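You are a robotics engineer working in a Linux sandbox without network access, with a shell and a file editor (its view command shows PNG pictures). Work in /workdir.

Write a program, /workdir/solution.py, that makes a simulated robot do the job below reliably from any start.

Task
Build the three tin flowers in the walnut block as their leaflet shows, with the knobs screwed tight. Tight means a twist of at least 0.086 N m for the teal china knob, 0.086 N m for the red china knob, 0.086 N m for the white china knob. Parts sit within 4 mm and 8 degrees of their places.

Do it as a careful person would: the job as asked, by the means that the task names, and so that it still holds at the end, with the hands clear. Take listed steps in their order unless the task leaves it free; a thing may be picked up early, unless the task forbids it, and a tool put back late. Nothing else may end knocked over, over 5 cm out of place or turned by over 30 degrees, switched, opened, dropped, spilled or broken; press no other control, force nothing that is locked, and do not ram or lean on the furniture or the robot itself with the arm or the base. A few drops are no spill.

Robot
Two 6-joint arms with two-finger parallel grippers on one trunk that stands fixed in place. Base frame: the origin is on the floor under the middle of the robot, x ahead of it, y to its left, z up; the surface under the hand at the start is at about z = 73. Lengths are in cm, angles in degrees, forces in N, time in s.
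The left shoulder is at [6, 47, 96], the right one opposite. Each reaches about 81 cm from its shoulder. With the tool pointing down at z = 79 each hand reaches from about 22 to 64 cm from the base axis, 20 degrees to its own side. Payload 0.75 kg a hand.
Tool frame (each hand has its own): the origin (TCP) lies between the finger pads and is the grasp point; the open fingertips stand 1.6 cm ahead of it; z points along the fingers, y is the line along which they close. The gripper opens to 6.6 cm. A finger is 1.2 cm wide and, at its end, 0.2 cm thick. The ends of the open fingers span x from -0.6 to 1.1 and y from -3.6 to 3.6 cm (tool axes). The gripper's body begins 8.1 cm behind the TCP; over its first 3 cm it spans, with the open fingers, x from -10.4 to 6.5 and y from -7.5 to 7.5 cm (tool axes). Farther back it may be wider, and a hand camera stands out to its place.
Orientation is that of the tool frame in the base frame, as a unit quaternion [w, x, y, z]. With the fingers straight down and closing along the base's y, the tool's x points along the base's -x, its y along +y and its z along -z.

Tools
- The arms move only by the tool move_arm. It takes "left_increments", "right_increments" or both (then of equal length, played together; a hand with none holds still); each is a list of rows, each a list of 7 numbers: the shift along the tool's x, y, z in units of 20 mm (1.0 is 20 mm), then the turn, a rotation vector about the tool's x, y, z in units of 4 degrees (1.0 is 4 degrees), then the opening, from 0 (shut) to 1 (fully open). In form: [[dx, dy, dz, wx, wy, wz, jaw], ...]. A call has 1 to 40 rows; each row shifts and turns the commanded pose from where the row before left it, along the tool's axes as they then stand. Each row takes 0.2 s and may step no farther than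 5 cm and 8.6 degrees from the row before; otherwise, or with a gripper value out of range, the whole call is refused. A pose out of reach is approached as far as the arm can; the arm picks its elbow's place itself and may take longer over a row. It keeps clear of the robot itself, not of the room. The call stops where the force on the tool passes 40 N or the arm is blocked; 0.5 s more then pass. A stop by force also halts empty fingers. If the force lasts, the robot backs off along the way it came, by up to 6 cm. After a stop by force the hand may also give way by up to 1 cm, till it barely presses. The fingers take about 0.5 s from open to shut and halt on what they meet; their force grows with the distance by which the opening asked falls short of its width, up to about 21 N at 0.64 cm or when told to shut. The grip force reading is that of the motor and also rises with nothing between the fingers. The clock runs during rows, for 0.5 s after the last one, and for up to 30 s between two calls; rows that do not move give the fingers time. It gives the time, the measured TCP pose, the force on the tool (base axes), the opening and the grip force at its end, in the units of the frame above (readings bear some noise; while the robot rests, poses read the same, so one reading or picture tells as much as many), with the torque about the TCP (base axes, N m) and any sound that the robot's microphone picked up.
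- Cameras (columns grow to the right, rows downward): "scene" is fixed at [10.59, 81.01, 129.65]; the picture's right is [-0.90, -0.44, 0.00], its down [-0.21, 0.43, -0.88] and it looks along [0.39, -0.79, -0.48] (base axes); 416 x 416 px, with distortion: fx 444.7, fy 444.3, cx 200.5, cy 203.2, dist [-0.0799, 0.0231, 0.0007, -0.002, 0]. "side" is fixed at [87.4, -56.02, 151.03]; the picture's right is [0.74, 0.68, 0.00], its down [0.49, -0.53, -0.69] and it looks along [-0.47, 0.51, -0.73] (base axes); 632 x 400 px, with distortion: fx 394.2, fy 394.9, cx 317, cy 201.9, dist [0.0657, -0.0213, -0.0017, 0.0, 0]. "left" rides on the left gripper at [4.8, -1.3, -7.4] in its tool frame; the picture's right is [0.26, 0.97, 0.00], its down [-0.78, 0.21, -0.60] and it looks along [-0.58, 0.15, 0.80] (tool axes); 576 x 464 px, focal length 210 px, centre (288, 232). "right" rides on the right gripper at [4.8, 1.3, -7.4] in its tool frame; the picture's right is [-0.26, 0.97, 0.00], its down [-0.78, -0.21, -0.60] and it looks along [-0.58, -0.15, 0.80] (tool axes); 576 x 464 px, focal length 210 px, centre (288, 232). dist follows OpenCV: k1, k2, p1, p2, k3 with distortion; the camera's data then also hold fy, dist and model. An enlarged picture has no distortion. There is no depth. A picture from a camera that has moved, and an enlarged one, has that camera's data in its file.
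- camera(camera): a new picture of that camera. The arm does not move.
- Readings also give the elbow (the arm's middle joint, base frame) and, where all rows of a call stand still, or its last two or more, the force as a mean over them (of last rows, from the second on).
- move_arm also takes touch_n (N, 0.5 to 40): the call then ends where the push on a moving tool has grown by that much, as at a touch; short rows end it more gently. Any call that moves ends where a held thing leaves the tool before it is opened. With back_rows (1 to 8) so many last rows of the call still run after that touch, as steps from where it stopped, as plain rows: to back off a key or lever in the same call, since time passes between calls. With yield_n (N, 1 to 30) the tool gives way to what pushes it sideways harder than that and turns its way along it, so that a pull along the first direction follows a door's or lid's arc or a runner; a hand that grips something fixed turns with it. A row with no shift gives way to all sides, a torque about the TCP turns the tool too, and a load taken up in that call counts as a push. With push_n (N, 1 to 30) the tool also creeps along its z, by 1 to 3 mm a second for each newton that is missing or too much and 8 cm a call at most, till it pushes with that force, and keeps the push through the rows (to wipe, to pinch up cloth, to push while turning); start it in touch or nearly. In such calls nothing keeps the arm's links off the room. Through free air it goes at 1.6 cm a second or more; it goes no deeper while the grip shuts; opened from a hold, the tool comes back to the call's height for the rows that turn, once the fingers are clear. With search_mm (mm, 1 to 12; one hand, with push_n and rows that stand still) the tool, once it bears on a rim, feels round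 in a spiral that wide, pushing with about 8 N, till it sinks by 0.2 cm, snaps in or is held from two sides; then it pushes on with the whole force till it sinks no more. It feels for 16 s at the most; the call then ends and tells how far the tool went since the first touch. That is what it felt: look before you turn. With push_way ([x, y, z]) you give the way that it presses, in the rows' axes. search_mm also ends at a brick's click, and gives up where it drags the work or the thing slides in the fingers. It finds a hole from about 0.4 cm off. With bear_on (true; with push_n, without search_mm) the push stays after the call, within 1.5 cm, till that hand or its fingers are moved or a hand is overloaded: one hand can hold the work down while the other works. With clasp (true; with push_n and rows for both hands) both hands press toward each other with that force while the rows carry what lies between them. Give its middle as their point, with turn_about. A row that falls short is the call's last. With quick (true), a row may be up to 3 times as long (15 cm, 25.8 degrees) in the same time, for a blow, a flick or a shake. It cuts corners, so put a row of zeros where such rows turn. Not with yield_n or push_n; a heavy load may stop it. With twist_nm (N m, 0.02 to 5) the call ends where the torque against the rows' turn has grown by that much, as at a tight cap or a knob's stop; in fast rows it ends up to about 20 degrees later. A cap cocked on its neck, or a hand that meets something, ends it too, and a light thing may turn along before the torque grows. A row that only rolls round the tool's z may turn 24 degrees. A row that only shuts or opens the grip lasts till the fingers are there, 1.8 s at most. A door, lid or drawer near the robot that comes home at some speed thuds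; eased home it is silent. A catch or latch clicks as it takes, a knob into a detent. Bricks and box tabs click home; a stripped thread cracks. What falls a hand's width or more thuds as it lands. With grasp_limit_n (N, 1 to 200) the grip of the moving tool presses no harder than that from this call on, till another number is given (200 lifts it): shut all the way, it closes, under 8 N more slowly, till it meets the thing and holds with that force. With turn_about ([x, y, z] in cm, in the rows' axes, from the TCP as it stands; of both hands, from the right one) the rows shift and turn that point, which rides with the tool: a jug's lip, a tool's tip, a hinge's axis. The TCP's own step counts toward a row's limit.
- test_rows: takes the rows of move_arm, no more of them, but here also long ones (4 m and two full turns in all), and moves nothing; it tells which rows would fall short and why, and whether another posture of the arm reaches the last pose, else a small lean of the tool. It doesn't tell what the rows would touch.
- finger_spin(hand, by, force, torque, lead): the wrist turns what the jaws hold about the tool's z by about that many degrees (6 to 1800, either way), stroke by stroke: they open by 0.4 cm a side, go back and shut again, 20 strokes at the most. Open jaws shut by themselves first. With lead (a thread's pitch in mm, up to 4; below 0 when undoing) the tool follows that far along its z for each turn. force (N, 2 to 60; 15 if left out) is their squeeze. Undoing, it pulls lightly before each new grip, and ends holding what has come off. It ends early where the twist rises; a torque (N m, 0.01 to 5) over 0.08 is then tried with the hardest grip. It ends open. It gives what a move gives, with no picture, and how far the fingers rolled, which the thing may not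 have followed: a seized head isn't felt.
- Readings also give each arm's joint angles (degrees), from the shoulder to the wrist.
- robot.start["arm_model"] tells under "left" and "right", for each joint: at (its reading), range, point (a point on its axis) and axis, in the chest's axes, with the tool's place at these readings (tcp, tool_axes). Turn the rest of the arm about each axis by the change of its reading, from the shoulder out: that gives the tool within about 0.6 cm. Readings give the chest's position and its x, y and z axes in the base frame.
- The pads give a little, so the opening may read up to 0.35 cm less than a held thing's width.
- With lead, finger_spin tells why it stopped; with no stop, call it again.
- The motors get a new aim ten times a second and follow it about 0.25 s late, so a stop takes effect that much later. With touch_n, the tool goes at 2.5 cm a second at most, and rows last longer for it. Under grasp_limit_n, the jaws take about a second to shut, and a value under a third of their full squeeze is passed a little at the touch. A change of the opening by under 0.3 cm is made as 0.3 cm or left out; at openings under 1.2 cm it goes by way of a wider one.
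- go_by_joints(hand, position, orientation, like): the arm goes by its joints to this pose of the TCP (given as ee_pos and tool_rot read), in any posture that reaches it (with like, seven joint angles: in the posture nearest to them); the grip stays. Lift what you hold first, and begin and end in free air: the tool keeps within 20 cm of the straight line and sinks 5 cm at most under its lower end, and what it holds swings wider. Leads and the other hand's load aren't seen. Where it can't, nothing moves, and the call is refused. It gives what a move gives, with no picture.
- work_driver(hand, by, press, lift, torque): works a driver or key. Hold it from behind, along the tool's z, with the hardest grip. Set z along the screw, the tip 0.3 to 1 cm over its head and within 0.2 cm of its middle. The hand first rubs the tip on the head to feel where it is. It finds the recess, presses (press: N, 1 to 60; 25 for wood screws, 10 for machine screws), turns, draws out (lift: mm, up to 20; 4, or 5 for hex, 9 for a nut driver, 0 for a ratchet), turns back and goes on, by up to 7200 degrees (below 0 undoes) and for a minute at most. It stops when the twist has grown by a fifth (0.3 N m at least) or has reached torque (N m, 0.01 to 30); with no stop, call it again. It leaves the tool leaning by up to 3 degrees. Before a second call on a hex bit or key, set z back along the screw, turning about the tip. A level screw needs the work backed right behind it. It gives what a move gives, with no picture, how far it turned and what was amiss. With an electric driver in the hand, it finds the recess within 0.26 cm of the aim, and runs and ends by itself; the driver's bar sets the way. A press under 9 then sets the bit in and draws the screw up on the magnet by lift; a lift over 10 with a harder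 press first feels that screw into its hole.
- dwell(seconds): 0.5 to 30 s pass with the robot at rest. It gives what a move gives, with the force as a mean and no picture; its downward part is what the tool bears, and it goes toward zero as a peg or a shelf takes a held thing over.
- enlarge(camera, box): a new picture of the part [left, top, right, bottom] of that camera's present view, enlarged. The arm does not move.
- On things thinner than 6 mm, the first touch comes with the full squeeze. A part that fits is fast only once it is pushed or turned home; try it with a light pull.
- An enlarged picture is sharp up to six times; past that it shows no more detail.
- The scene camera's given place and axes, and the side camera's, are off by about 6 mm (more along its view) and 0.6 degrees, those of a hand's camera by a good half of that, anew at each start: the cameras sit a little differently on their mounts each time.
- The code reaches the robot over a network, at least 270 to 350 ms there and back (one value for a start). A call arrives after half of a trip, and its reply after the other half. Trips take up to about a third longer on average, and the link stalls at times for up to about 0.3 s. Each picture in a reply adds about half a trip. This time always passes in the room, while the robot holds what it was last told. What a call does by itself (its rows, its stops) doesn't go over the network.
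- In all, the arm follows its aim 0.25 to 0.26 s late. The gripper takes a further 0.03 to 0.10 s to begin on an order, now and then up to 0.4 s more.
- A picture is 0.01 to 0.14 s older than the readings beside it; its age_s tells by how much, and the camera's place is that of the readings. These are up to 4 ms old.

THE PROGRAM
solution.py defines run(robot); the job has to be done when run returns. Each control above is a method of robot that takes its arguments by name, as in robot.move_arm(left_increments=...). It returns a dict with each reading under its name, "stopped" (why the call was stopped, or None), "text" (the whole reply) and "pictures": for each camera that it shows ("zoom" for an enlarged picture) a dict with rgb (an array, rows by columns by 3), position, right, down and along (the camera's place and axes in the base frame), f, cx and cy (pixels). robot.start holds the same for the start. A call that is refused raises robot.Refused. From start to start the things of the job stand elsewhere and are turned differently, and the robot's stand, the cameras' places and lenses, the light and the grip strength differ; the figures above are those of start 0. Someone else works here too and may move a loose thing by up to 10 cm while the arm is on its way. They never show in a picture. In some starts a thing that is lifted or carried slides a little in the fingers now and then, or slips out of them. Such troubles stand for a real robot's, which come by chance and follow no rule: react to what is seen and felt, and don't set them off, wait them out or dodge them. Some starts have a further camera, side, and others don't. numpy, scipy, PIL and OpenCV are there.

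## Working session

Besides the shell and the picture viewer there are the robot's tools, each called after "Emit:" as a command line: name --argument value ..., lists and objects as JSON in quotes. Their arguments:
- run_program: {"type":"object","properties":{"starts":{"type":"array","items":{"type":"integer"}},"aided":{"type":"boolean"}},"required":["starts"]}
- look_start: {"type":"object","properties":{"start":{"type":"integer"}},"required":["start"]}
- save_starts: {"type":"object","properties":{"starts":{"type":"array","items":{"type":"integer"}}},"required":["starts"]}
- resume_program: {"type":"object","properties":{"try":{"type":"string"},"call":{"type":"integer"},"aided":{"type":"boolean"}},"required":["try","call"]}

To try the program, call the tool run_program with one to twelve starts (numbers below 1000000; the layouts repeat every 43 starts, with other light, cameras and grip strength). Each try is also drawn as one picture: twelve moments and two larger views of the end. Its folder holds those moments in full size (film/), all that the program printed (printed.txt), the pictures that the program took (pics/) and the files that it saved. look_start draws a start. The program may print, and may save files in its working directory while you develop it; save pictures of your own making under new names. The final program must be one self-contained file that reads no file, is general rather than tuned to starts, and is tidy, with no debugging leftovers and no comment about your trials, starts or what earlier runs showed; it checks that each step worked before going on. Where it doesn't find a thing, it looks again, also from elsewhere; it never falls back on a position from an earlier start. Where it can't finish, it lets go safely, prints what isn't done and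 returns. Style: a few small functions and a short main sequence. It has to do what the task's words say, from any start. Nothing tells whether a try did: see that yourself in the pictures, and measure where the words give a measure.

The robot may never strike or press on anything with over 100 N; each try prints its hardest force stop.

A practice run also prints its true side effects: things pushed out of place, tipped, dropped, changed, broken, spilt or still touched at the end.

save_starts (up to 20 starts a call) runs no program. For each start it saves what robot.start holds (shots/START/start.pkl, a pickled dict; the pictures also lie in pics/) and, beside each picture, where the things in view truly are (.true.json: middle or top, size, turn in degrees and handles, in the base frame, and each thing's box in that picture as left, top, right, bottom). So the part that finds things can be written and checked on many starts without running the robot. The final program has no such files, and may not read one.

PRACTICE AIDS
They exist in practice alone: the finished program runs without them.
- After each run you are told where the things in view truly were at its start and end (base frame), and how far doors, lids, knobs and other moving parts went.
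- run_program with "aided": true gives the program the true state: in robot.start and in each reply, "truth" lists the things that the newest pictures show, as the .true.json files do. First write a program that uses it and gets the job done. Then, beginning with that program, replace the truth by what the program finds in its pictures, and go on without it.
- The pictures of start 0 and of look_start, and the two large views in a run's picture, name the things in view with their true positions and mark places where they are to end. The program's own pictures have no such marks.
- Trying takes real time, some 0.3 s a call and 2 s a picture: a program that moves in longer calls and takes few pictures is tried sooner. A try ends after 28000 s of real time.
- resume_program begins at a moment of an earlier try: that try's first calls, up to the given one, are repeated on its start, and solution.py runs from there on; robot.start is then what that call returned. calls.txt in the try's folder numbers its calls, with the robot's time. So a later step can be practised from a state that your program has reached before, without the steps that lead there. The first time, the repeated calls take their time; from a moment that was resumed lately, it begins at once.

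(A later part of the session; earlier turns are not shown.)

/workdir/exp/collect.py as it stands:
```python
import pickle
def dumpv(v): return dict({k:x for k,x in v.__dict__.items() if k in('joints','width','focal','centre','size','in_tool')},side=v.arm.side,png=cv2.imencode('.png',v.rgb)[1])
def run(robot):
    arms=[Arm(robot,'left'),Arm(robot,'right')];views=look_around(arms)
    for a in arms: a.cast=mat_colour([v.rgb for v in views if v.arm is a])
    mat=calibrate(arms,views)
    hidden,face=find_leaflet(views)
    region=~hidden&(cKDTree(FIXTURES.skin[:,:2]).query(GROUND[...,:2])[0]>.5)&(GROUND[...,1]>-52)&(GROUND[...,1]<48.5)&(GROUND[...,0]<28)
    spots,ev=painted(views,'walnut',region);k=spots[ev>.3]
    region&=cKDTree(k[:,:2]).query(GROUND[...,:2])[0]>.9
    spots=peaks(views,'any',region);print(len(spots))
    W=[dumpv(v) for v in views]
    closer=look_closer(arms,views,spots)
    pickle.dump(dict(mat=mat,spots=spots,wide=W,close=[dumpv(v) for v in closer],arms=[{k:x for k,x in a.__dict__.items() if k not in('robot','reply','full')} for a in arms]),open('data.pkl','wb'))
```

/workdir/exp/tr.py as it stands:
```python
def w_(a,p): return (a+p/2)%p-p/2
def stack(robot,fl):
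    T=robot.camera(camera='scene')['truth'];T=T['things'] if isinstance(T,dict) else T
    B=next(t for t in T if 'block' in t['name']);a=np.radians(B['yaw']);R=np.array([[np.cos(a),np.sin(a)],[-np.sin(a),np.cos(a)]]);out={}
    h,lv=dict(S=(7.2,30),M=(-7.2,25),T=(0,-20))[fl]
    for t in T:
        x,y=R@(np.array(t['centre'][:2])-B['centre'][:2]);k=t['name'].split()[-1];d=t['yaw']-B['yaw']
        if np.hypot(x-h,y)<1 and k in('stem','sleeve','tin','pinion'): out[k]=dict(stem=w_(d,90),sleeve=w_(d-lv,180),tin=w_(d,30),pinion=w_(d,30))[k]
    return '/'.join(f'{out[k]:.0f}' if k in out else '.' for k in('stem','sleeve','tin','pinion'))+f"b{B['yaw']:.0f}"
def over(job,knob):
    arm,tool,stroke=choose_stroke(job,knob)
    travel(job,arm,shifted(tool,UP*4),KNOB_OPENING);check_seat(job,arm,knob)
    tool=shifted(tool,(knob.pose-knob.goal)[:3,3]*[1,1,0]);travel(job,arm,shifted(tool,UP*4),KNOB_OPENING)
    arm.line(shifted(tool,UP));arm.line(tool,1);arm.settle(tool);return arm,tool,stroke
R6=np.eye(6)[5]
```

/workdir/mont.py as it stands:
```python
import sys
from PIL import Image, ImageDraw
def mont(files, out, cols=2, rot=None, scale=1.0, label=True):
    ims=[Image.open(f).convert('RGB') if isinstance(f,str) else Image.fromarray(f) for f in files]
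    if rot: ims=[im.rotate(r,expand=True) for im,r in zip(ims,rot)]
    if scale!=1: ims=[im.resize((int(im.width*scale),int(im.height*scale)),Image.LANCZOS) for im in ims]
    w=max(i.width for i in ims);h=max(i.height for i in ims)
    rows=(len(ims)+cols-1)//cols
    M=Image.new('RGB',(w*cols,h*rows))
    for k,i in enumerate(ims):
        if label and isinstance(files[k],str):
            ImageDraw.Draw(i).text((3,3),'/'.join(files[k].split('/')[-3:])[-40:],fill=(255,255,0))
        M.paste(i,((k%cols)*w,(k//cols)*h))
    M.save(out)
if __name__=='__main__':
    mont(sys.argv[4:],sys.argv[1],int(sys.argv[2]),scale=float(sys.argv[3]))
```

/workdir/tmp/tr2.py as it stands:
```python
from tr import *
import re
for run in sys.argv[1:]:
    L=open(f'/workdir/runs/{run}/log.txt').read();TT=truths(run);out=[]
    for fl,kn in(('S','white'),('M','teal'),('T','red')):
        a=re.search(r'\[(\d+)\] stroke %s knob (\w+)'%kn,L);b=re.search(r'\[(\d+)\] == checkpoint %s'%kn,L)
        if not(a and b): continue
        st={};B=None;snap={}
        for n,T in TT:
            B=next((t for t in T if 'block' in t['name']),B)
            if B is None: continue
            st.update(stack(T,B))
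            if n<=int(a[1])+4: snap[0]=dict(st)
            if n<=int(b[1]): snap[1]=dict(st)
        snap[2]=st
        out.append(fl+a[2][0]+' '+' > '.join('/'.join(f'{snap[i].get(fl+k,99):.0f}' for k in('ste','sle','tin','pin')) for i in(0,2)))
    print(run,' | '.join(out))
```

View /workdir/runs/037_start230/film.png

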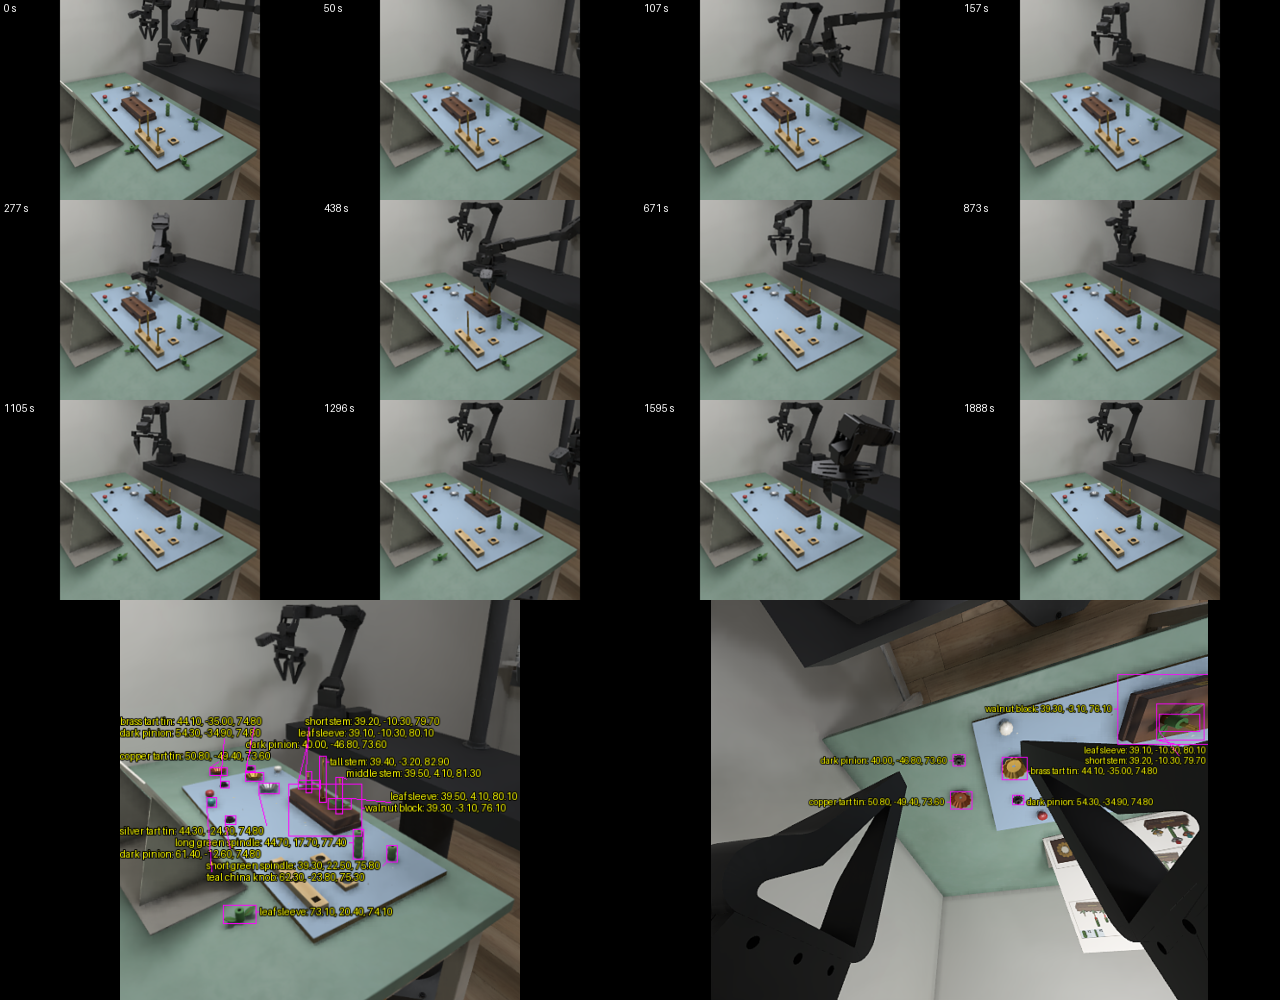

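```bash
cd /workdir; sed -n 100,116p runs/037_start230/log.txt | cut -c1-250; echo; sed -n 278,292p runs/037_start238/log.txt | cut -c1-250; echo; sed -n 244,262p runs/037_start241/log.txt | cut -c1-200; echo; sed -n 84,98p runs/037_start242/log.txt | cut -c1-200; echo; sed -n 238,252p runs/037_start242/log.txt | cut -c1-200; echo;  sed -n 338,350p runs/037_start242/log.txt | cut -c1-200; echo; sed -n 224,236p runs/037_start225/log.txt | cut -c1-200
```

```text
[302]    base middle stem 0.69 d[ 0.02 -0.01 -0.  ] r[ 0. -0. -0.]  #32
[308]    above [ 0.08 -0.08  0.61] 
[309]    engage [ 0.01  0.17 -0.87] (-7.10 10.50 -4.00) 1.49 
[310]    home [-0.04  0.1   0.12] (-6.60 7.90 -2.80) 1.49 [-52.55  40.2   76.6   -0.35  51.73   9.59] 
[313]    sits middle flower's leaf sleeve 0.79 (0.01 0.12)  #33
[313] == checkpoint middle flower's leaf sleeve cpu 85 t 592.3 
[313] fetch tall flower's leaf sleeve ((left True 8.21) (right True inf) (left False 8.14) (left False 11.11)) (0.83 0.81) 
[313] pick tall flower's leaf sleeve left [18.49 23.73 -1.1 ] tilt 3.85 lean 37.50 az 345 
[315]    seen 0.13 d[0.06 0.28 0.01] r[-2.4  1.6  6.9]  #34
[315] TROUBLE the tall flower's leaf sleeve is not where it was ((left [-27.31  51.05  66.94  11.62  26.95 -17.63] 2.79)) 
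[451] surveyed block [-9.64  1.84 -0.  ] -91.26 missing () tilted () 
[451] fetch tall flower's leaf sleeve ((left True inf) (right True inf)) (0.83 0.81) 
[451] TROUBLE no arm gets there without touching something () 
[586] surveyed block [-9.64  1.82 -0.  ] -91.26 missing () tilted () 
[586] fetch tall flower's leaf sleeve ((left True inf) (right True inf)) (0.83 0.81) 
[586] TROUBLE no arm gets there without touching something () 
[720] surveyed block [-9.62  1.83 -0.  ] -91.30 missing () tilted () 

[702]    home [ 0.01  0.   -0.03] (8.30 12.10 1.40) 1.47 [ 57.82  41.15  63.42   8.41  62.12 -18.76] 
[705]    sits middle flower's pinion 0.85 (0.05 -0.31)  #94
[705] == checkpoint middle flower's pinion cpu 165 t 1401.3 
[705] fetch tall flower's pinion ((left True 22.27) (right True 9.73) (left False 24.09) (left False 27.59) (right False 17.07) (right False 11.65)) (1.82 1.55) 
[705] pick tall flower's pinion right [14.44 -5.61 -0.03] tilt 0.01 lean 37.50 az 285 
[707]    seen 0.82 d[0.   0.06 0.01] r[-0.   0.   0.2]  #95
[712]    at [-0.02  0.04  0.03] 
[714]    width 0.00 
[714] TROUBLE the fingers did not close on the part as they should ((right [ 37.51  65.51  45.55  19.5   34.4  -24.62] 0.00)) 
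[801] surveyed block [-9.74 -7.78  0.  ] -92.00 missing () tilted ((tall flower's pinion 180)) 
[809] examine tall flower's pinion True 179.87 d[-0.03 -0.01  0.04] r[-0.1 -0.1 59.8]  #96 #97 #98
[809] fetch tall flower's pinion ((left True inf) (right True inf)) (1.83 1.55) 
[809] TROUBLE no arm gets there without touching something ((left [-31.12  58.66  44.67 -10.95  61.18  33.64] 6.61)) 
[907] surveyed block [-9.73 -7.73 -0.  ] -92.02 missing () tilted ((tall flower's pinion 180)) 
[914] examine tall flower's pinion True 179.95 d[-0.04 -0.    0.03] r[  0.   -0.  149.8]  #99 #100 #101

[515] == checkpoint tall flower's pinion cpu 128 t 1031.4 
[515] fetch white knob ((left True inf) (right True 1.17)) (7.62 0.00) 
[515] pick white knob right [ -4.95 -45.44  -0.7 ] tilt 52.24 lean -22.50 az 45 
[517]    seen 0.92 d[-0.    0.01 -0.02] r[ 0.5 -0.7  0.6]  #84
[519]    at [ 0.03  0.02 -0.04] 
[521]    width 2.47 
[523]    held white knob 0.83 d[0.15 0.04 0.  ] r[-0.3 -0.5 -1. ]  #85
[523]    seat 0.43 release 0.00 heading -100.69 
[525]    held white knob 0.85 d[ 0.11  0.1  -0.22] r[ 2.1  0.7 34.2]  #86
[525]    base short stem 0.69 d[-0.03  0.01 -0.  ] r[ 0. -0. -0.]  #87
[531] TROUBLE the hand does not get to its place ((right [ 49.29  14.48 113.37   6.71  29.1  175.35] 2.47)) 
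[532] set down white knob [ -4.2 -45.6  -1.2] 0.00 0.46 
[657] surveyed block [-9.63  6.64  0.  ] -87.02 missing () tilted () 
[657] fetch white knob ((left True inf) (right True 0.00)) (7.55 0.00) 
[657] pick white knob right [ -4.19 -45.75  -1.2 ] tilt 0.03 lean 0.00 az 120 
[659]    seen 0.88 d[-0.01  0.05 -0.01] r[ 0.   0.  -1.9]  #88
[662]    at [ 0.04 -0.03  0.09] 
[664]    width 2.47 
[666]    held white knob 0.79 d[ 0.1  0.1 -0. ] r[ 0.1  0.1 -0.1]  #89

[282] pick short flower's leaf sleeve left [-4.99 31.4   0.08] tilt 0.05 lean 45.00 az 30 
[284]    seen 0.86 d[ 0.   -0.01  0.  ] r[-0.   0.   0.1]  #26
[287]    at [ 0.01 -0.06 -0.07] 
[289]    width 1.46 
[291]    held short flower's leaf sleeve 0.80 d[ 0.05 -0.06  0.03] r[ 0.4 -0.2 -0.1]  #27
[291]    seat 1.80 release 0.00 heading -16.79 
[293]    held short flower's leaf sleeve 0.73 d[-0.01 -0.02 -0.03] r[-0.  -0.2  0.1]  #28
[293]    base short stem 0.77 d[0.07 0.03 0.  ] r[-0.  0.  0.]  #29
[299] TROUBLE the hand does not get to its place ((left [-70.17  53.83  52.83  44.71  52.78 -72.85] 1.46)) 
[300] set down short flower's leaf sleeve [-9.  32.4  0. ] 0.00 1.62 
[438] surveyed block [-9.67  1.7  -0.  ] -90.95 missing () tilted () 
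[438] fetch short flower's leaf sleeve ((left True 5.54) (right True inf) (left False 6.89) (left False 9.82)) (1.79 0.00) 
[438] fetch middle flower's leaf sleeve ((left True 5.38) (right True inf) (left False 6.88) (left False inf)) (1.79 0.00) 
[438] fetch tall flower's leaf sleeve ((left True 4.94) (right True inf) (left False 6.44) (left False 9.40)) (1.79 0.00) 
[438] pick short flower's leaf sleeve left [-8.8  32.45  0.03] tilt 0.04 lean -45.00 az 210 

[662] fetch middle flower's pinion ((left True inf) (right True 4.85) (right False inf) (right False 7.75)) (1.61 2.21) 
[662] fetch tall flower's pinion ((left True inf) (right True 4.85) (right False inf) (right False 7.75)) (1.61 2.21) 
[662] pick middle flower's pinion right [ -0.4  -41.85  -1.16] tilt 0.01 lean -15.00 az 120 
[664]    seen 0.79 d[0.01 0.01 0.  ] r[ 0.  -0.   0.1]  #79
[666]    at [0.02 0.04 0.06] 
[668]    width 1.48 
[670]    held middle flower's pinion 0.88 d[0.01 0.08 0.04] r[ 0.1  0.1 -0.1]  #80
[670]    seat 2.21 release 0.00 heading -106.31 
[671] TROUBLE stopped in row 9 (right hand): the held thing left the tool; the commanded pose is now the measured one ((right [ 19.79  30.92  93.31 -14.2   51.89 -20.49] 0.00)) 
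[678]    sits middle flower's pinion 0.22 False  #81 #82
[797] surveyed block [-9.67  1.68 -0.  ] -90.83 missing () tilted () 
[797] fetch middle flower's pinion ((left True inf) (right True 4.59) (right False inf) (right False 7.48)) (1.61 2.20) 
[797] fetch tall flower's pinion ((left True inf) (right True 4.59) (right False inf) (right False 7.48)) (1.61 2.20) 
[797] pick middle flower's pinion right [  2.19 -32.88   0.03] tilt 0.02 lean 15.00 az 120 
[799]    seen 0.85 d[0.04 0.02 0.01] r[-0.  0. -0.]  #83

[962] pick teal knob right [-11.51 -32.56   0.01] tilt 0.04 lean -15.00 az 105 
[964]    seen 0.83 d[ 0.03  0.04 -0.  ] r[ 0.  -0.  -0.2]  #103
[970]    at [-0.11 -0.03 -0.02] 
[972]    width 2.51 
[974]    held teal knob 0.87 d[-0.02  0.01  0.03] r[-0.1  0.1  0.4]  #104
[974]    seat 0.40 release 0.00 heading -106.11 
[977]    held teal knob 0.84 d[ 0.16 -0.13  0.03] r[-0.8  0.7 35.8]  #105
[977]    base middle stem 0.76 d[ 0.05 -0.04 -0.  ] r[-0.  0. -0.]  #106
[983] TROUBLE the hand does not get to its place ((right [ 54.79  38.99  60.96   1.9   65.76 175.31] 2.51)) 
[984] set down teal knob [ -9.  -32.4   0. ] 0.00 0.16 
[1096] surveyed block [-9.57  1.64 -0.  ] -90.87 missing () tilted () 
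[1096] fetch teal knob ((left True inf) (right True 0.83)) (0.02 0.41) 
[1096] pick teal knob right [ -9.26 -32.51  -0.01] tilt 0.04 lean 22.50 az 45 

[486]    sits short flower's pinion 0.83 (0.08 -0.18)  #72
[486] == checkpoint short flower's pinion cpu 110 t 959.5 
[486] fetch middle flower's pinion ((left True inf) (right True 3.72) (right False inf) (right False 7.12)) (1.46 1.92) 
[486] fetch tall flower's pinion ((left True inf) (right True 3.68) (right False inf) (right False 6.57)) (1.46 1.92) 
[486] pick middle flower's pinion right [  4.55 -17.72   0.01] tilt 0.03 lean 15.00 az 270 
[488]    seen 0.83 d[-0.04  0.02  0.01] r[-0.   0.   0.1]  #73
[494]    at [-0.23 -0.08 -0.33] 
[496]    width 2.54 
[496] TROUBLE the fingers did not close on the part as they should ((right [ 28.    49.56  71.67  14.79  50.17 -66.89] 2.54)) 
[629] surveyed block [-10.49  -3.51   0.  ] -92.71 missing () tilted () 
[629] fetch middle flower's pinion ((left True inf) (right True 3.68) (right False inf) (right False 6.57)) (1.46 1.92) 
[629] fetch tall flower's pinion ((left True inf) (right True 3.72) (right False inf) (right False 7.11)) (1.46 1.92) 
[629] pick middle flower's pinion right [  4.38 -17.68   0.01] tilt 0.05 lean 15.00 az 240 
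```

```bash
cd /workdir/tmp; export OMP_NUM_THREADS=1; python3 tr2.py $(cd ../runs; ls -d 03[3-7]_*) 2>&1 | cut -c1-200; cat tr.py; ls ../exp
```

```text
Traceback (most recent call last):
  File "/workdir/tmp/tr2.py", line 4, in <module>
    L=open(f'/workdir/runs/{run}/log.txt').read();TT=truths(run);out=[]
                                                     ~~~~~~^^^^^
  File "/workdir/tmp/tr.py", line 3, in truths
    f=open(f'/workdir/runs/{run}/truth.pkl','rb');out=[]
FileNotFoundError: [Errno 2] No such file or directory: '/workdir/runs/033_start53/truth.pkl'
import pickle,sys,numpy as np
def truths(run):
    f=open(f'/workdir/runs/{run}/truth.pkl','rb');out=[]
    while 1:
        try: n,T=pickle.load(f);out.append((n,T['things'] if isinstance(T,dict) else T))
        except EOFError: return out
def w(a,p): return (a+p/2)%p-p/2
def stack(T,B):
    a=np.radians(B['yaw']);R=np.array([[np.cos(a),np.sin(a)],[-np.sin(a),np.cos(a)]]);out={}
    for t in T:
        x,y=R@(np.array(t['centre'][:2])-B['centre'][:2])
        for nm,h,lv in(('S',7.2,30),('M',-7.2,25),('T',0,-20)):
            if np.hypot(x-h,y)<1 and t is not B and 'block' not in t['name']:
                k=t['name'].split()[-1];d=t['yaw']-B['yaw']
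                if k in('stem','sleeve','tin','pinion'): out[nm+k[:3]]=dict(stem=w(d,90),sleeve=w(d-lv,180),tin=w(d,30),pinion=w(d,30))[k]
    return out
if __name__=='__main__':
    fl=sys.argv[1]
    for run in sys.argv[2:]:
        print(run);B=None;last=None;st={}
        for n,T in truths(run):
            B=next((t for t in T if 'block' in t['name']),B)
            if B is None: continue
            st.update({k:v for k,v in stack(T,B).items() if k[0]==fl})
            s=' '.join(f'{st[fl+k]:3.0f}' if fl+k in st else '  .' for k in('ste','sle','tin','pin'))
            if s!=last: print(f'[{n}]',s,end=' |');last=s
        print()
collect.py
common.py
d2.py
dbg.py
drag.py
f20.py
k3.py
k4.py
k5.py
knob.py
knob2.py
m1.py
show.py
stems.py
stop.py
survey.py
t1.py
thread.py
tr.py
```

```bash
cd /workdir; grep -n "stroke\|turned\|squared" runs/037_start216/log.txt runs/037_start235/log.txt runs/037_start241/log.txt | cut -c1-160; grep -n -A45 "stroke white" runs/037_start235/log.txt | head -70 | cut -c1-140
```

```text
runs/037_start216/log.txt:269:[684] stroke white knob left 300 [52.5] (2.88 inf) 
runs/037_start216/log.txt:316:[788]    turned short flower's leaf sleeve 3.54  #98 #99
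runs/037_start216/log.txt:317:[790]    turned brass tin 2.67  #100
runs/037_start216/log.txt:332:[808] stroke teal knob right 60 [150.] (inf 1.00) 
runs/037_start216/log.txt:351:[853]    turned middle flower's leaf sleeve 0.43  #108 #109
runs/037_start216/log.txt:352:[855]    turned copper tin 0.09  #110
runs/037_start216/log.txt:368:[877] stroke red knob right 60 [150.] (inf 1.00) 
runs/037_start216/log.txt:387:[925]    turned tall flower's leaf sleeve -2.26  #118 #119
runs/037_start216/log.txt:388:[927]    turned silver tin -14.19  #120
runs/037_start216/log.txt:389:[927] stroke red knob right 60 [150.] (inf 1.00) 
runs/037_start216/log.txt:391:[936]    squared -9.00 stopped in row 7 (right hand): the torque grew by the amount asked; the commanded pose is now the measured 
runs/037_start216/log.txt:392:[942]    turned tall flower's leaf sleeve 0.10  #122 #123
runs/037_start216/log.txt:393:[944]    turned silver tin -11.53  #124
runs/037_start216/log.txt:394:[944] stroke red knob right 60 [150.] (inf 1.00) 
runs/037_start216/log.txt:396:[954]    squared -6.86 stopped in row 5 (right hand): the torque grew by the amount asked; the commanded pose is now the measured 
runs/037_start216/log.txt:397:[960]    turned tall flower's leaf sleeve 0.76  #126 #127
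runs/037_start216/log.txt:398:[962]    turned silver tin -10.87  #128
runs/037_start235/log.txt:265:[563] stroke white knob left 300 [52.5] (2.87 inf) 
runs/037_start235/log.txt:312:[667]    turned short flower's leaf sleeve 10.22  #97 #98
runs/037_start235/log.txt:313:[669]    turned brass tin 12.01  #99
runs/037_start235/log.txt:314:[669] stroke white knob left 300 [52.5] (2.87 inf) 
runs/037_start235/log.txt:316:[676]    squared 9.00 stopped in row 10 (left hand): the torque grew by the amount asked; the commanded pose is now the measured o
runs/037_start235/log.txt:317:[682]    turned short flower's leaf sleeve 6.20  #101 #102
runs/037_start235/log.txt:318:[684]    turned brass tin 7.51  #103
runs/037_start235/log.txt:319:[684] stroke white knob left 300 [52.5] (2.87 inf) 
runs/037_start235/log.txt:321:[695]    squared 8.23 stopped in row 5 (left hand): the torque grew by the amount asked; the commanded pose is now the measured on
runs/037_start235/log.txt:322:[701]    turned short flower's leaf sleeve 9.81  #105 #106
runs/037_start235/log.txt:323:[703]    turned brass tin 11.50  #107
runs/037_start235/log.txt:338:[728] stroke teal knob right 45 [150.] (inf 1.00) 
runs/037_start235/log.txt:357:[773]    turned middle flower's leaf sleeve 2.71  #115 #116
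runs/037_start235/log.txt:358:[775]    turned copper tin 4.53  #117
runs/037_start235/log.txt:359:[775] stroke teal knob right 45 [150.] (inf 1.00) 
runs/037_start235/log.txt:361:[786]    squared 4.34 None 
runs/037_start235/log.txt:362:[792]    turned middle flower's leaf sleeve -0.94  #119 #120
runs/037_start235/log.txt:363:[794]    turned copper tin 0.70  #121
runs/037_start235/log.txt:378:[814] stroke red knob right 60 [150.] (inf 1.00) 
runs/037_start235/log.txt:397:[862]    turned tall flower's leaf sleeve 5.71  #129 #130
runs/037_start235/log.txt:398:[864]    turned silver tin 2.25  #131
runs/037_start235/log.txt:399:[864] stroke red knob right 60 [150.] (inf 1.00) 
runs/037_start235/log.txt:401:[871]    squared 4.77 None 
runs/037_start235/log.txt:402:[877]    turned tall flower's leaf sleeve 1.36  #133 #134
runs/037_start235/log.txt:403:[879]    turned silver tin -2.02  #135
runs/037_start241/log.txt:270:[677] stroke white knob right 120 [52.5] (inf 2.89) 
runs/037_start241/log.txt:317:[781]    turned short flower's leaf sleeve 10.86  #95 #96
runs/037_start241/log.txt:318:[783]    turned brass tin 10.37  #97
runs/037_start241/log.txt:319:[783] stroke white knob right 120 [52.5] (inf 2.89) 
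runs/037_start241/log.txt:321:[794]    squared 9.00 stopped in row 8 (right hand): the torque grew by the amount asked; the commanded pose is now the measured o
runs/037_start241/log.txt:322:[800]    turned short flower's leaf sleeve 9.56  #99 #100
runs/037_start241/log.txt:323:[802]    turned brass tin 9.74  #101
runs/037_start241/log.txt:324:[802] stroke white knob right 120 [52.5] (inf 2.89) 
runs/037_start241/log.txt:326:[810]    squared 9.00 stopped in row 7 (right hand): the torque grew by the amount asked; the commanded pose is now the measured o
runs/037_start241/log.txt:327:[816]    turned short flower's leaf sleeve 6.09  #103 #104
runs/037_start241/log.txt:328:[818]    turned brass tin 6.47  #105
runs/037_start241/log.txt:344:[837] stroke teal knob left 0 [150.] (1.00 inf) 
runs/037_start241/log.txt:363:[881]    turned middle flower's leaf sleeve 1.03  #114 #115
runs/037_start241/log.txt:364:[883]    turned copper tin 0.45  #116
runs/037_start241/log.txt:379:[908] stroke red knob right 60 [150.] (inf 1.00) 
runs/037_start241/log.txt:398:[960]    turned tall flower's leaf sleeve 2.49  #124 #125
runs/037_start241/log.txt:399:[962]    turned silver tin 2.57  #126
265:[563] stroke white knob left 300 [52.5] (2.87 inf) 
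266-[566]    sits white knob 0.89 (0.05 0)  #95
267-[571]    turn 0 0 51.98 0.03 2.52 [ 0.   -0.02 -0.1 ] 
268-[574]    turn 1 0 51.79 0.12 2.49 [-0.04 -0.09 -0.08] 
269-[576]    turn 2 0 51.66 0.07 2.49 [-0.09 -0.12 -0.07] 
270-[578]    turn 3 0 51.98 0.05 2.49 [-0.1  -0.08 -0.  ] 
271-[580]    turn 4 0 51.92 0.09 2.49 [ 0.   -0.08  0.02] 
272-[582]    turn 5 0 51.89 0.02 2.49 [-0.05 -0.04  0.04] 
273-[584]    turn 6 0 51.83 0.07 2.49 [-0.05 -0.14  0.03] 
274-[586]    turn 7 0 51.78 0.06 2.52 [-0.11 -0.14  0.02] 
275-[590]    turn 8 0 52.12 0.12 2.49 [-0.08 -0.06  0.06] 
276-[592]    turn 9 0 52.11 0.07 2.49 [-0.06 -0.09  0.1 ] 
277-[594]    turn 10 0 52.19 0.06 2.49 [-0.08 -0.1   0.06] 
278-[596]    turn 11 0 51.98 0.10 2.49 [-0.08 -0.03  0.04] 
279-[598]    turn 12 0 52.16 0.11 2.49 [-0.05 -0.04  0.06] 
280-[600]    turn 13 0 51.98 0.07 2.49 [-0.06 -0.04  0.09] 
281-[602]    turn 14 0 52.00 0.10 2.52 [-0.05 -0.03  0.08] 
282-[604]    turn 15 0 52.24 0.12 2.49 [-0.08 -0.02  0.05] 
283-[606]    turn 16 0 52.16 0.07 2.49 [-0.06 -0.04  0.05] 
284-[608]    turn 17 0 52.10 0.10 2.49 [-0.04 -0.    0.06] 
285-[610]    turn 18 0 51.80 0.07 2.49 [-0.09 -0.03  0.08] 
286-[612]    turn 19 0 52.26 -0.02 2.49 [-0.02 -0.02  0.1 ] 
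287-[614]    turn 20 0 51.68 0.09 2.49 [-0.04 -0.01  0.07] 
288-[616]    turn 21 0 52.03 0.11 2.52 [-0.05 -0.    0.08] 
289-[618]    turn 22 0 51.95 0.13 2.49 [-0.05  0.02  0.08] 
290-[620]    turn 23 0 52.03 0.05 2.49 [-0.04 -0.    0.09] 
291-[622]    turn 24 0 52.03 0.08 2.49 [-0.1  -0.05  0.12] 
292-[624]    turn 25 0 52.34 0.05 2.49 [-0.12 -0.06  0.13] 
293-[626]    turn 26 0 51.94 0.05 2.49 [-0.08 -0.08  0.14] 
294-[628]    turn 27 0 51.90 0.04 2.49 [-0.05 -0.04  0.14] 
295-[630]    turn 28 0 52.12 0.00 2.49 [-0.09 -0.03  0.11] 
296-[632]    turn 29 0 52.13 0.12 2.49 [-0.03 -0.01  0.11] 
297-[634]    turn 30 0 52.01 0.10 2.49 [-0.03 -0.05  0.11] 
298-[636]    turn 31 0 51.96 0.03 2.49 [-0.03  0.01  0.1 ] 
299-[638]    turn 32 0 52.07 0.10 2.49 [-0.03  0.04  0.09] 
300-[640]    turn 33 0 52.36 0.06 2.49 [-0.05 -0.02  0.11] 
301-[642]    turn 34 0 51.99 0.12 2.49 [-0.06 -0.02  0.16] 
302-[644]    turn 35 0 52.19 0.02 2.49 [-0.02 -0.04  0.12] 
303-[646]    turn 36 0 51.96 0.09 2.46 [-0.02  0.01  0.13] 
304-[648]    turn 37 0 52.08 0.01 2.46 [0.03 0.01 0.13] 
305-[650]    turn 38 0 51.90 0.03 2.46 [ 0.01 -0.02  0.15] 
306-[652]    turn 39 0 52.29 0.07 2.44 [-0.01 -0.03  0.16] 
307-[654]    turn 40 0 52.11 0.03 2.44 [-0.01 -0.    0.15] 
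308-[656]    turn 41 0 52.04 0.15 2.44 [-0.03 -0.    0.13] 
309-[658]    turn 42 1 29.96 -0.10 2.44 [0.12 0.03 0.14] 
310-[660]    turn 43 2 8.05 -0.04 2.44 [0.1  0.09 0.16] 
--
314:[669] stroke white knob left 300 [52.5] (2.87 inf) 
315-[671]    sits white knob 0.90 (-0.54 0)  #100
316-[676]    squared 9.00 stopped in row 10 (left hand): the torque grew by the amount asked; the commanded pose is now the measured one 
317-[682]    turned short flower's leaf sleeve 6.20  #101 #102
318-[684]    turned brass tin 7.51  #103
319:[684] stroke white knob left 300 [52.5] (2.87 inf) 
320-[686]    sits white knob 0.92 (-0.52 0)  #104
321-[695]    squared 8.23 stopped in row 5 (left hand): the torque grew by the amount asked; the commanded pose is now the measured one 
322-[701]    turned short flower's leaf sleeve 9.81  #105 #106
323-[703]    turned brass tin 11.50  #107
324-[703] == checkpoint white knob cpu 145 t 1570.6 
325-[703] fetch teal knob ((left True inf) (right True 0.00)) (0.67 0.00) 
326-[703] pick teal knob right [ -1.   -22.83  -0.01] tilt 0.00 lean 0.00 az 30 
327-[706]    seen 0.84 d[-0.01  0.   -0.01] r[-0.   0.  -0.6]  #108
328-[712]    at [0.   0.02 0.05] 
329-[714]    width 2.49 
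330-[716]    held teal knob 0.79 d[ 0.08 -0.08  0.02] r[ 0.  -0.   0.1]  #109
331-[716]    seat 0.00 release 0.00 heading 33.02 
332-[718]    held teal knob 0.86 d[-0.02 -0.02 -0.01] r[-0.   0.1 -0.3]  #110
333-[718]    base middle stem 0.79 d[ 0.09 -0.02  0.  ] r[0. 0. 0.]  #111
334-[723]    above [ 0.04 -0.02  0.44] 
335-[724]    engage [ 0.03 -0.04 -0.43] (-3.10 -4.50 -1.80) 2.49 
336-[725]    home [-0.01 -0.02  0.16] (3.30 4.60 -0.10) 2.49 [51.56 27.21 84.37  0.34 68.48 16.38] 
```

```bash
cd /workdir/tmp; export OMP_NUM_THREADS=1; python3 tr2.py $(cd ../runs; ls 03[0-9]_*/truth.pkl | cut -d/ -f1) 2>&1 | cut -c1-200; cat ../shots/0/*scene*.true.json 2>/dev/null | head -c 1500 || ls ../shots/0
```

```text
030_start43 Sr 0/8/8/9 > -4/-10/-11/-10 | Ml 0/3/3/4 > 0/0/-1/0 | Tr 0/7/6/8 > -3/2/1/2
030_start44 Sl 0/8/8/9 > 0/-4/-4/-4 | Mr 0/4/5/5 > 0/-2/-2/-2 | Tr 0/7/5/8 > 2/2/-3/-2
030_start47 Sr 0/6/8/9 > -4/-11/-10/-9 | Ml 0/3/3/3 > -1/-3/-4/-4 | Tr -2/7/8/10 > -4/-3/2/4
030_start48 Sr 0/9/8/9 > -4/-10/-12/-10 | Ml 0/4/5/3 > 1/1/1/-1 | Tr 0/6/5/5 > -3/-1/-2/-2
030_start50 
030_start53 Sr 1/9/9/10 > 4/-1/-3/-2 | Ml 0/4/4/4 > 2/-1/-1/0 | Tr 0/5/4/8 > -2/-7/-12/-9
030_start60 Sr 0/8/8/8 > 1/-10/-15/-15 | Ml 0/4/4/5 > 1/0/-1/1 | Tr 0/6/3/6 > 1/4/3/4
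030_start62 
030_start63 Sl 0/8/9/9 > -2/-2/-1/-1 | Mr 0/3/3/4 > 3/-1/-2/-2 | Tr -1/5/7/8 > -4/-1/0/-2
030_start65 Sr 0/9/9/11 > -4/-8/-8/-6 | Ml 0/4/3/4 > 2/2/0/1 | Tr 0/7/6/7 > 2/0/-3/-1
030_start66 
030_start69 
034_start105 
034_start106 
034_start109 
034_start112 
034_start87 
034_start88 
034_start89 
034_start91 
034_start93 
034_start96 
035_start100 Sr 0/15/14/-15 > -2/3/3/3 | Ml 0/6/6/8 > -2/1/-1/1 | Tr 0/8/5/7 > -3/4/1/2
035_start104 Sr 0/14/14/-15 > -2/0/-1/-2 | Ml 0/5/5/6 > 0/4/3/2 | Tr 0/7/6/7 > 1/2/1/1
035_start107 Sr 0/15/-15/-13 > 3/0/-1/-2 | Ml 0/5/5/7 > 0/-3/-4/-2 | Tr 0/7/6/7 > 0/-5/5/4
035_start108 Sr 0/15/-15/-15 > -1/2/-1/-1 | Ml 1/5/5/5 > 4/-1/-1/-3 | Tr 0/6/6/7 > 2/0/-2/1
035_start110 Sr 0/13/13/14 > -3/4/4/5 | Ml -1/5/4/5 > -4/1/-1/0 | Tr 0/9/1/2 > 0/4/-5/-6
035_start155 Sr 0/15/14/12 > -1/4/4/7 | Ml 0/6/6/7 > 2/3/2/3 | Tr 0/5/8/8 > 1/-3/0/0
035_start86 Sr 1/14/14/-15 > -1/0/-2/-2 | Ml 0/6/6/7 > -2/-1/-2/-1 | Tr 0/6/6/6 > 4/3/-6/-6
035_start90 Sr -1/14/-15/14 > 1/-1/-2/-2 | Ml 0/6/7/8 > -2/2/2/3 | Tr -1/6/5/8 > 1/-1/-3/2
035_start92 Sr 0/14/14/-15 > 3/0/0/1 | Ml 0/6/5/6 > 2/3/0/5 | Tr 0/6/6/8 > 0/-2/-3/-1
035_start94 Sr 0/13/13/14 > 0/-3/-3/-2 | Ml 0/5/4/5 > 0/1/-2/0 | Tr 0/5/5/6 > 0/-3/-4/-5
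035_start95 Sr 0/16/-14/-14 > -3/4/4/4 | Ml 0/6/8/10 > -2/0/2/2 | Tr 0/7/6/8 > -1/0/-2/-2
035_start98 Sr 0/15/-14/-14 > -1/1/0/0 | Ml 0/6/7/9 > 1/3/3/4 | Tr 0/7/7/7 > 3/3/2/2
037_start216 Sl 0/13/14/13 > -2/3/2/3 | Mr 0/5/5/7 > -3/0/0/1 | Tr -1/5/6/7 > 4/1/-11/-11
037_start217 Sr 0/14/14/14 > 1/1/0/-1 | Ml 0/6/5/5 > 1/3/2/2 | Tr 0/7/5/6 > -4/-2/0/0
037_start220 Sr 0/14/14/14 > -1/1/1/0 | Ml 0/6/5/5 > 0/-1/-2/-2 | Tr 0/5/8/7 > -3/1/3/1
037_start222 Sl 0/13/14/13 > -4/1/2/1 | Mr 0/6/6/6 > -1/-1/-3/-4 | Tr -1/4/6/5 > 3/3/-2/-3
037_start225 Sr 0/14/14/14 > -1/4/4/6 | Ml 1/6/6/6 > 4/1/0/0 | Tr 1/8/6/6 > 3/6/-6/-6
037_start230 
037_start232 Sr -1/14/14/14 > -1/3/2/2 | Ml 0/6/5/5 > 0/2/-1/0 | Tr 0/6/7/7 > 0/3/3/2
037_start234 Sr 0/15/14/-15 > -4/3/0/0 | Ml 0/6/6/6 > -4/0/0/0 | Tr 0/9/6/6 > -3/2/-2/-3
037_start235 Sl 0/14/14/14 > 0/9/12/-15 | Mr 0/6/6/6 > -4/-1/1/1 | Tr 0/6/10/6 > -1/2/-2/-7
037_start238 
037_start241 Sr 0/14/14/13 > -4/7/6/7 | Ml 0/6/5/6 > -1/1/0/1 | Tr 0/6/6/6 > 0/3/2/2
037_start242 Sr 0/14/14/14 > 0/-1/-3/-3 | Ml 0/6/6/6 > 1/2/0/1 | Tr 0/5/7/5 > 4/0/0/-3
```

View /workdir/start0/pics/000_scene.png

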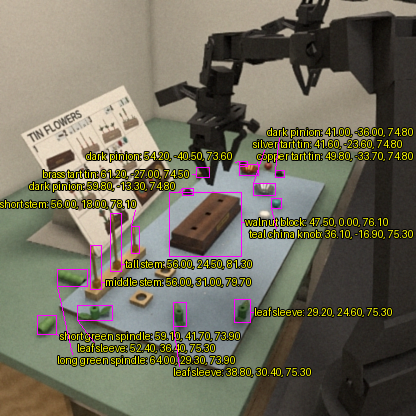

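```bash
cd /workdir; ls *.png tmp/*.png tmp/*.jpg 2>/dev/null | head -80; grep -l "leaflet" -r exp/*.py | head; ls runs | head -20
```

```text
tmp/a.png
tmp/b.png
tmp/c.png
tmp/m.png
tmp/m2.png
exp/collect.py
002_start0
004_start3
005_start2
005_start3
006_start3
007_start3
007_start9
008_start2
008_start3
009_start3
010_start0
010_start1
010_start12
010_start2
010_start20
010_start22
010_start3
010_start4
010_start5
010_start7
```

```bash
cd /workdir; grep -n "leaflet" exp/collect.py; ls runs/002_start0 runs/002_start0/pics | head -80
```

```text
7:    hidden,face=find_leaflet(views)
runs/002_start0:
calls.txt
film
film.png
pics
printed.txt
solution.py
z_left_leaf.png
z_left_leaf2.png
z_left_leaf3.png
z_left_sleeves.png
z_left_stems.png
z_right_leaf.png
z_right_leaf2.png
z_right_leaf3.png
z_right_tins.png
z_scene_leaf.png
z_scene_leaf2.png
z_scene_stems.png
z_side.png

runs/002_start0/pics:
000_left.json
000_left.png
000_right.json
000_right.png
000_scene.json
000_scene.png
000_side.json
000_side.png
001_zoom.json
001_zoom.png
002_zoom.json
002_zoom.png
003_zoom.json
003_zoom.png
004_zoom.json
004_zoom.png
005_zoom.json
005_zoom.png
006_zoom.json
006_zoom.png
007_zoom.json
007_zoom.png
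008_zoom.json
008_zoom.png
009_zoom.json
009_zoom.png
011_zoom.json
011_zoom.png
012_zoom.json
012_zoom.png
013_zoom.json
013_zoom.png
014_zoom.json
014_zoom.png
```

```bash
cd /workdir; python3 mont.py tmp/a.png 2 1.2 runs/002_start0/z_left_leaf.png runs/002_start0/z_left_leaf2.png runs/002_start0/z_right_leaf.png runs/002_start0/z_right_leaf2.png
```

```text
(no output)
```

View /workdir/tmp/a.png

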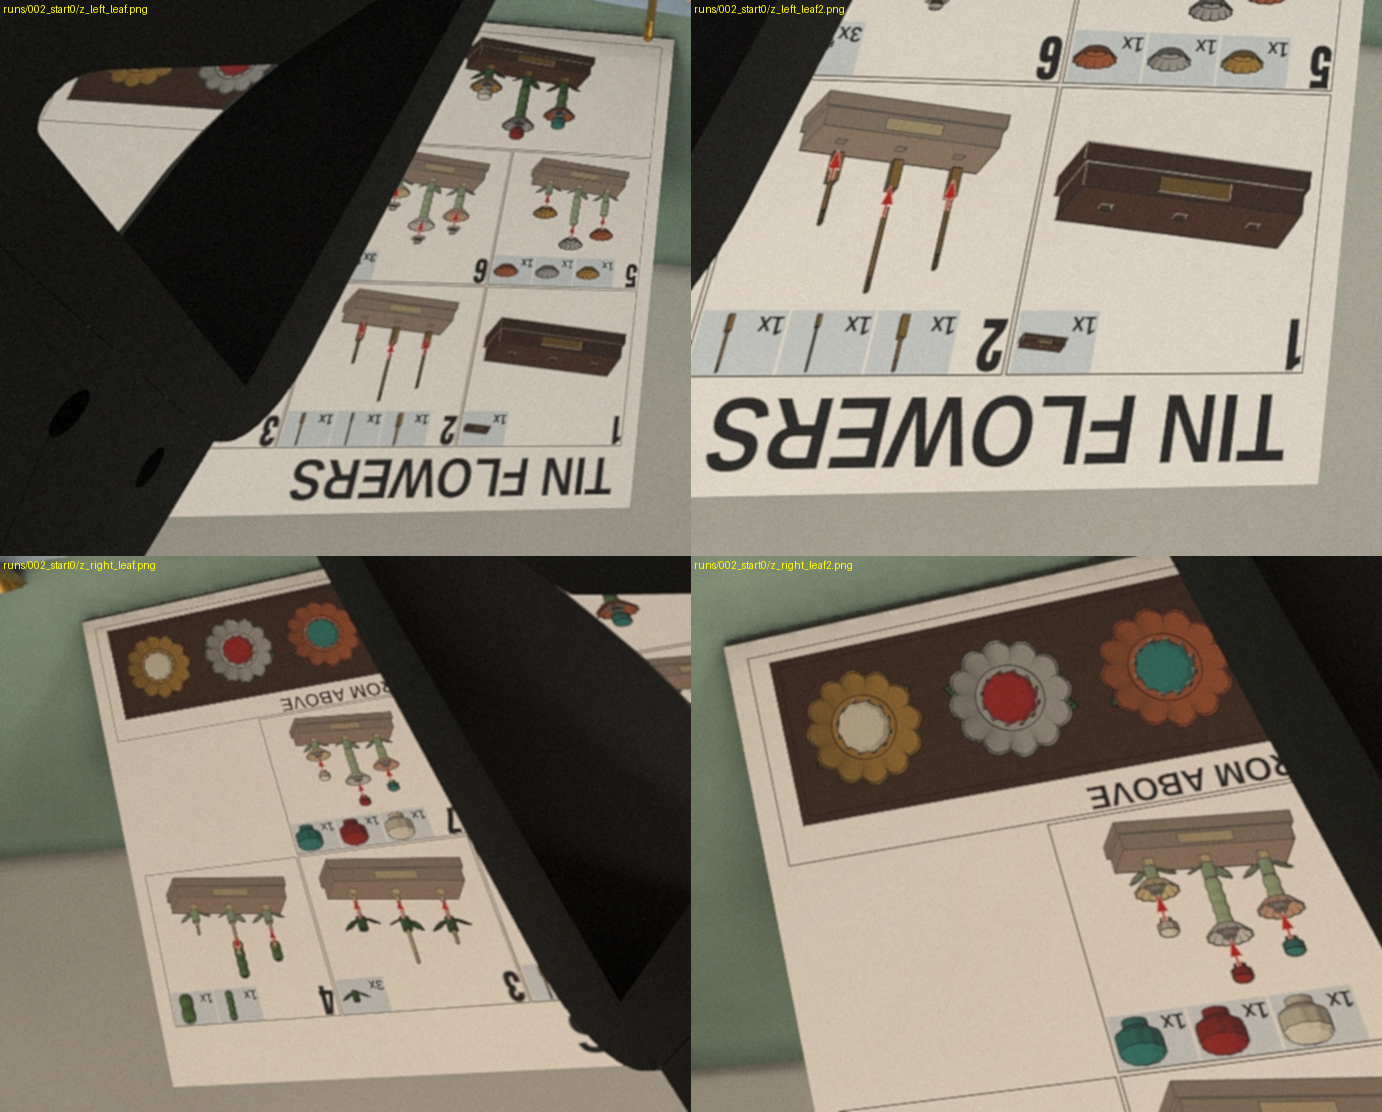

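```bash
cd /workdir/tmp; export OMP_NUM_THREADS=1; python3 tr.py S 037_start235 037_start242 037_start241| cut -c1-1500; python3 tr.py T 037_start216 037_start225 035_start107| cut -c1-1500; sed -n 565,580p ../runs/037_start235/calls.txt | cut -c1-200; cat ../exp/k5.py | head -60
```

```text
037_start235
[2]   .   .   .   . |[213]  -2   .   .   . |[220]   0   .   .   . |[298]   0  14   .   . |[423]   0  14  14   . |[491]   0  14  14  14 |[663]   1  10  12 -15 |[680]  -4   6   8  11 |[699]   0   9  12 -15 |
037_start242
[2]   .   .   .   . |[241]   0   .   .   . |[456]   0  21   .   . |[469]   0  14   .   . |[583]   0  14  14   . |[662]   0  14  14  14 |[956]   0  -1  -3  -3 |
037_start241
[2]   .   .   .   . |[209]  -1   .   .   . |[220]   0   .   .   . |[291]   0  14   .   . |[407]   0  14  14   . |[464]   0  14  14  14 |[677]   0  14  14  13 |[777]   1  11  10  11 |[798]   0  10  10  10 |[814]  -3   7   6   7 |[877]  -4   7   6   7 |
037_start216
[2]   .   .   .   . |[247]   0   .   .   . |[460]   0   6   .   . |[593]   0   6   6   . |[603]   0   6   3   . |[654]   0   6   3   6 |[784]   0   6   3   5 |[849]   0   6   3   6 |[877]  -1   5   6   7 |[921]   0  -3 -14 -15 |[940]   3   0 -12 -12 |[958]   4   1 -11 -11 |
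037_start225
[2]   .   .   .   . |[287]   0   .   .   . |[361]   0   8   .   . |[465]   0   8   6   . |[668]   0   8   6   6 |[899]   1   8   6   6 |[954]   0   3  -9  -9 |[975]   4   7  -6  -6 |[990]   3   6  -6  -6 |
035_start107
[2]   .   .   .   . |[313]   0   .   .   . |[400]   0   7   .   . |[519]   0   7   6   . |[718]   0   7   6   7 |[1013]   1  -4   6   5 |[1034]   0  -5   5   4 |
565 1209.7 s move_arm
566 1210.1 s enlarge
567 1212.2 s move_arm
568 1214.1 s move_arm
569 1216.0 s move_arm
570 1217.7 s move_arm
571 1220.5 s move_arm
572 1223.4 s move_arm
573 1225.0 s move_arm
574 1227.9 s move_arm
575 1231.0 s move_arm
576 1233.8 s move_arm
577 1236.7 s move_arm
578 1239.5 s move_arm
579 1242.4 s move_arm
580 1245.3 s move_arm
def run(robot):
    robot=Counting(robot);job=restore(robot,'027_start4',659);white,teal,red=job.parts[-3:]
    add_part(job,white);arm,tool,stroke=over(job,white);S=lambda:stack(robot,'S');print('begin',S(),stack(robot,'T'))
    def at(shift=(0,0,0)):
        t=shifted(tool,shift);arm.grip(KNOB_OPENING);arm.line(shifted(t,UP*.8));arm.line(t,1);arm.settle(t);return arm.aim.copy()
    def rep(name,k): print(name,k,S(),arm.pose[:3,3]-tool[:3,3],arm.reply[arm.side+'_force'],flush=True)
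    def plain(start,n,a,b,op=KNOB_OPENING):
        for k in range(n): arm.grip(op,start+R6*a);arm.grip(0,start+R6*b)
    start=at();plain(start,6,0,60);rep('pre',0)
    def down(d): return arm.solve(shifted(tool,-UP*d))-arm.solve(tool)
    def slow(start,n,a,b):
        s=np.sign(b-a)
        for k in range(n): arm.grip(KNOB_OPENING,start+R6*a);arm.grip(0,*[start+R6*(a+s*x) for x in(0,0,1,2,3,4,6,8,12,54,57,59,60)])
    def press(start,n,a,b):
        v=down(.4);v+=np.sign(v)*arm.FRICTION*[0,1,1,0,1,0]
        for k in range(n): arm.grip(KNOB_OPENING,start+R6*a);arm.grip(0,start+R6*a,start+R6*a+v,start+R6*a+v,start+R6*b+v,start+R6*b+v,start+R6*b)
    for name,f,sh in(('slow',slow,(0,0,0)),('press',press,(0,0,0)),('x-',plain,(-.2,0,0)),('y+',plain,(0,.2,0))):
        start=at(sh);f(start,20,0,60);rep(name,'fwd');f(start,20,60,0);rep(name,'back')
    start=at()
    for b in (90,120,150):
        plain(start,3,0,b,3.0);rep('long',b);print(stack(robot,'T'),arm.joints[5]-start[5])
    let_go(arm,KNOB_OPENING);print(S())
```

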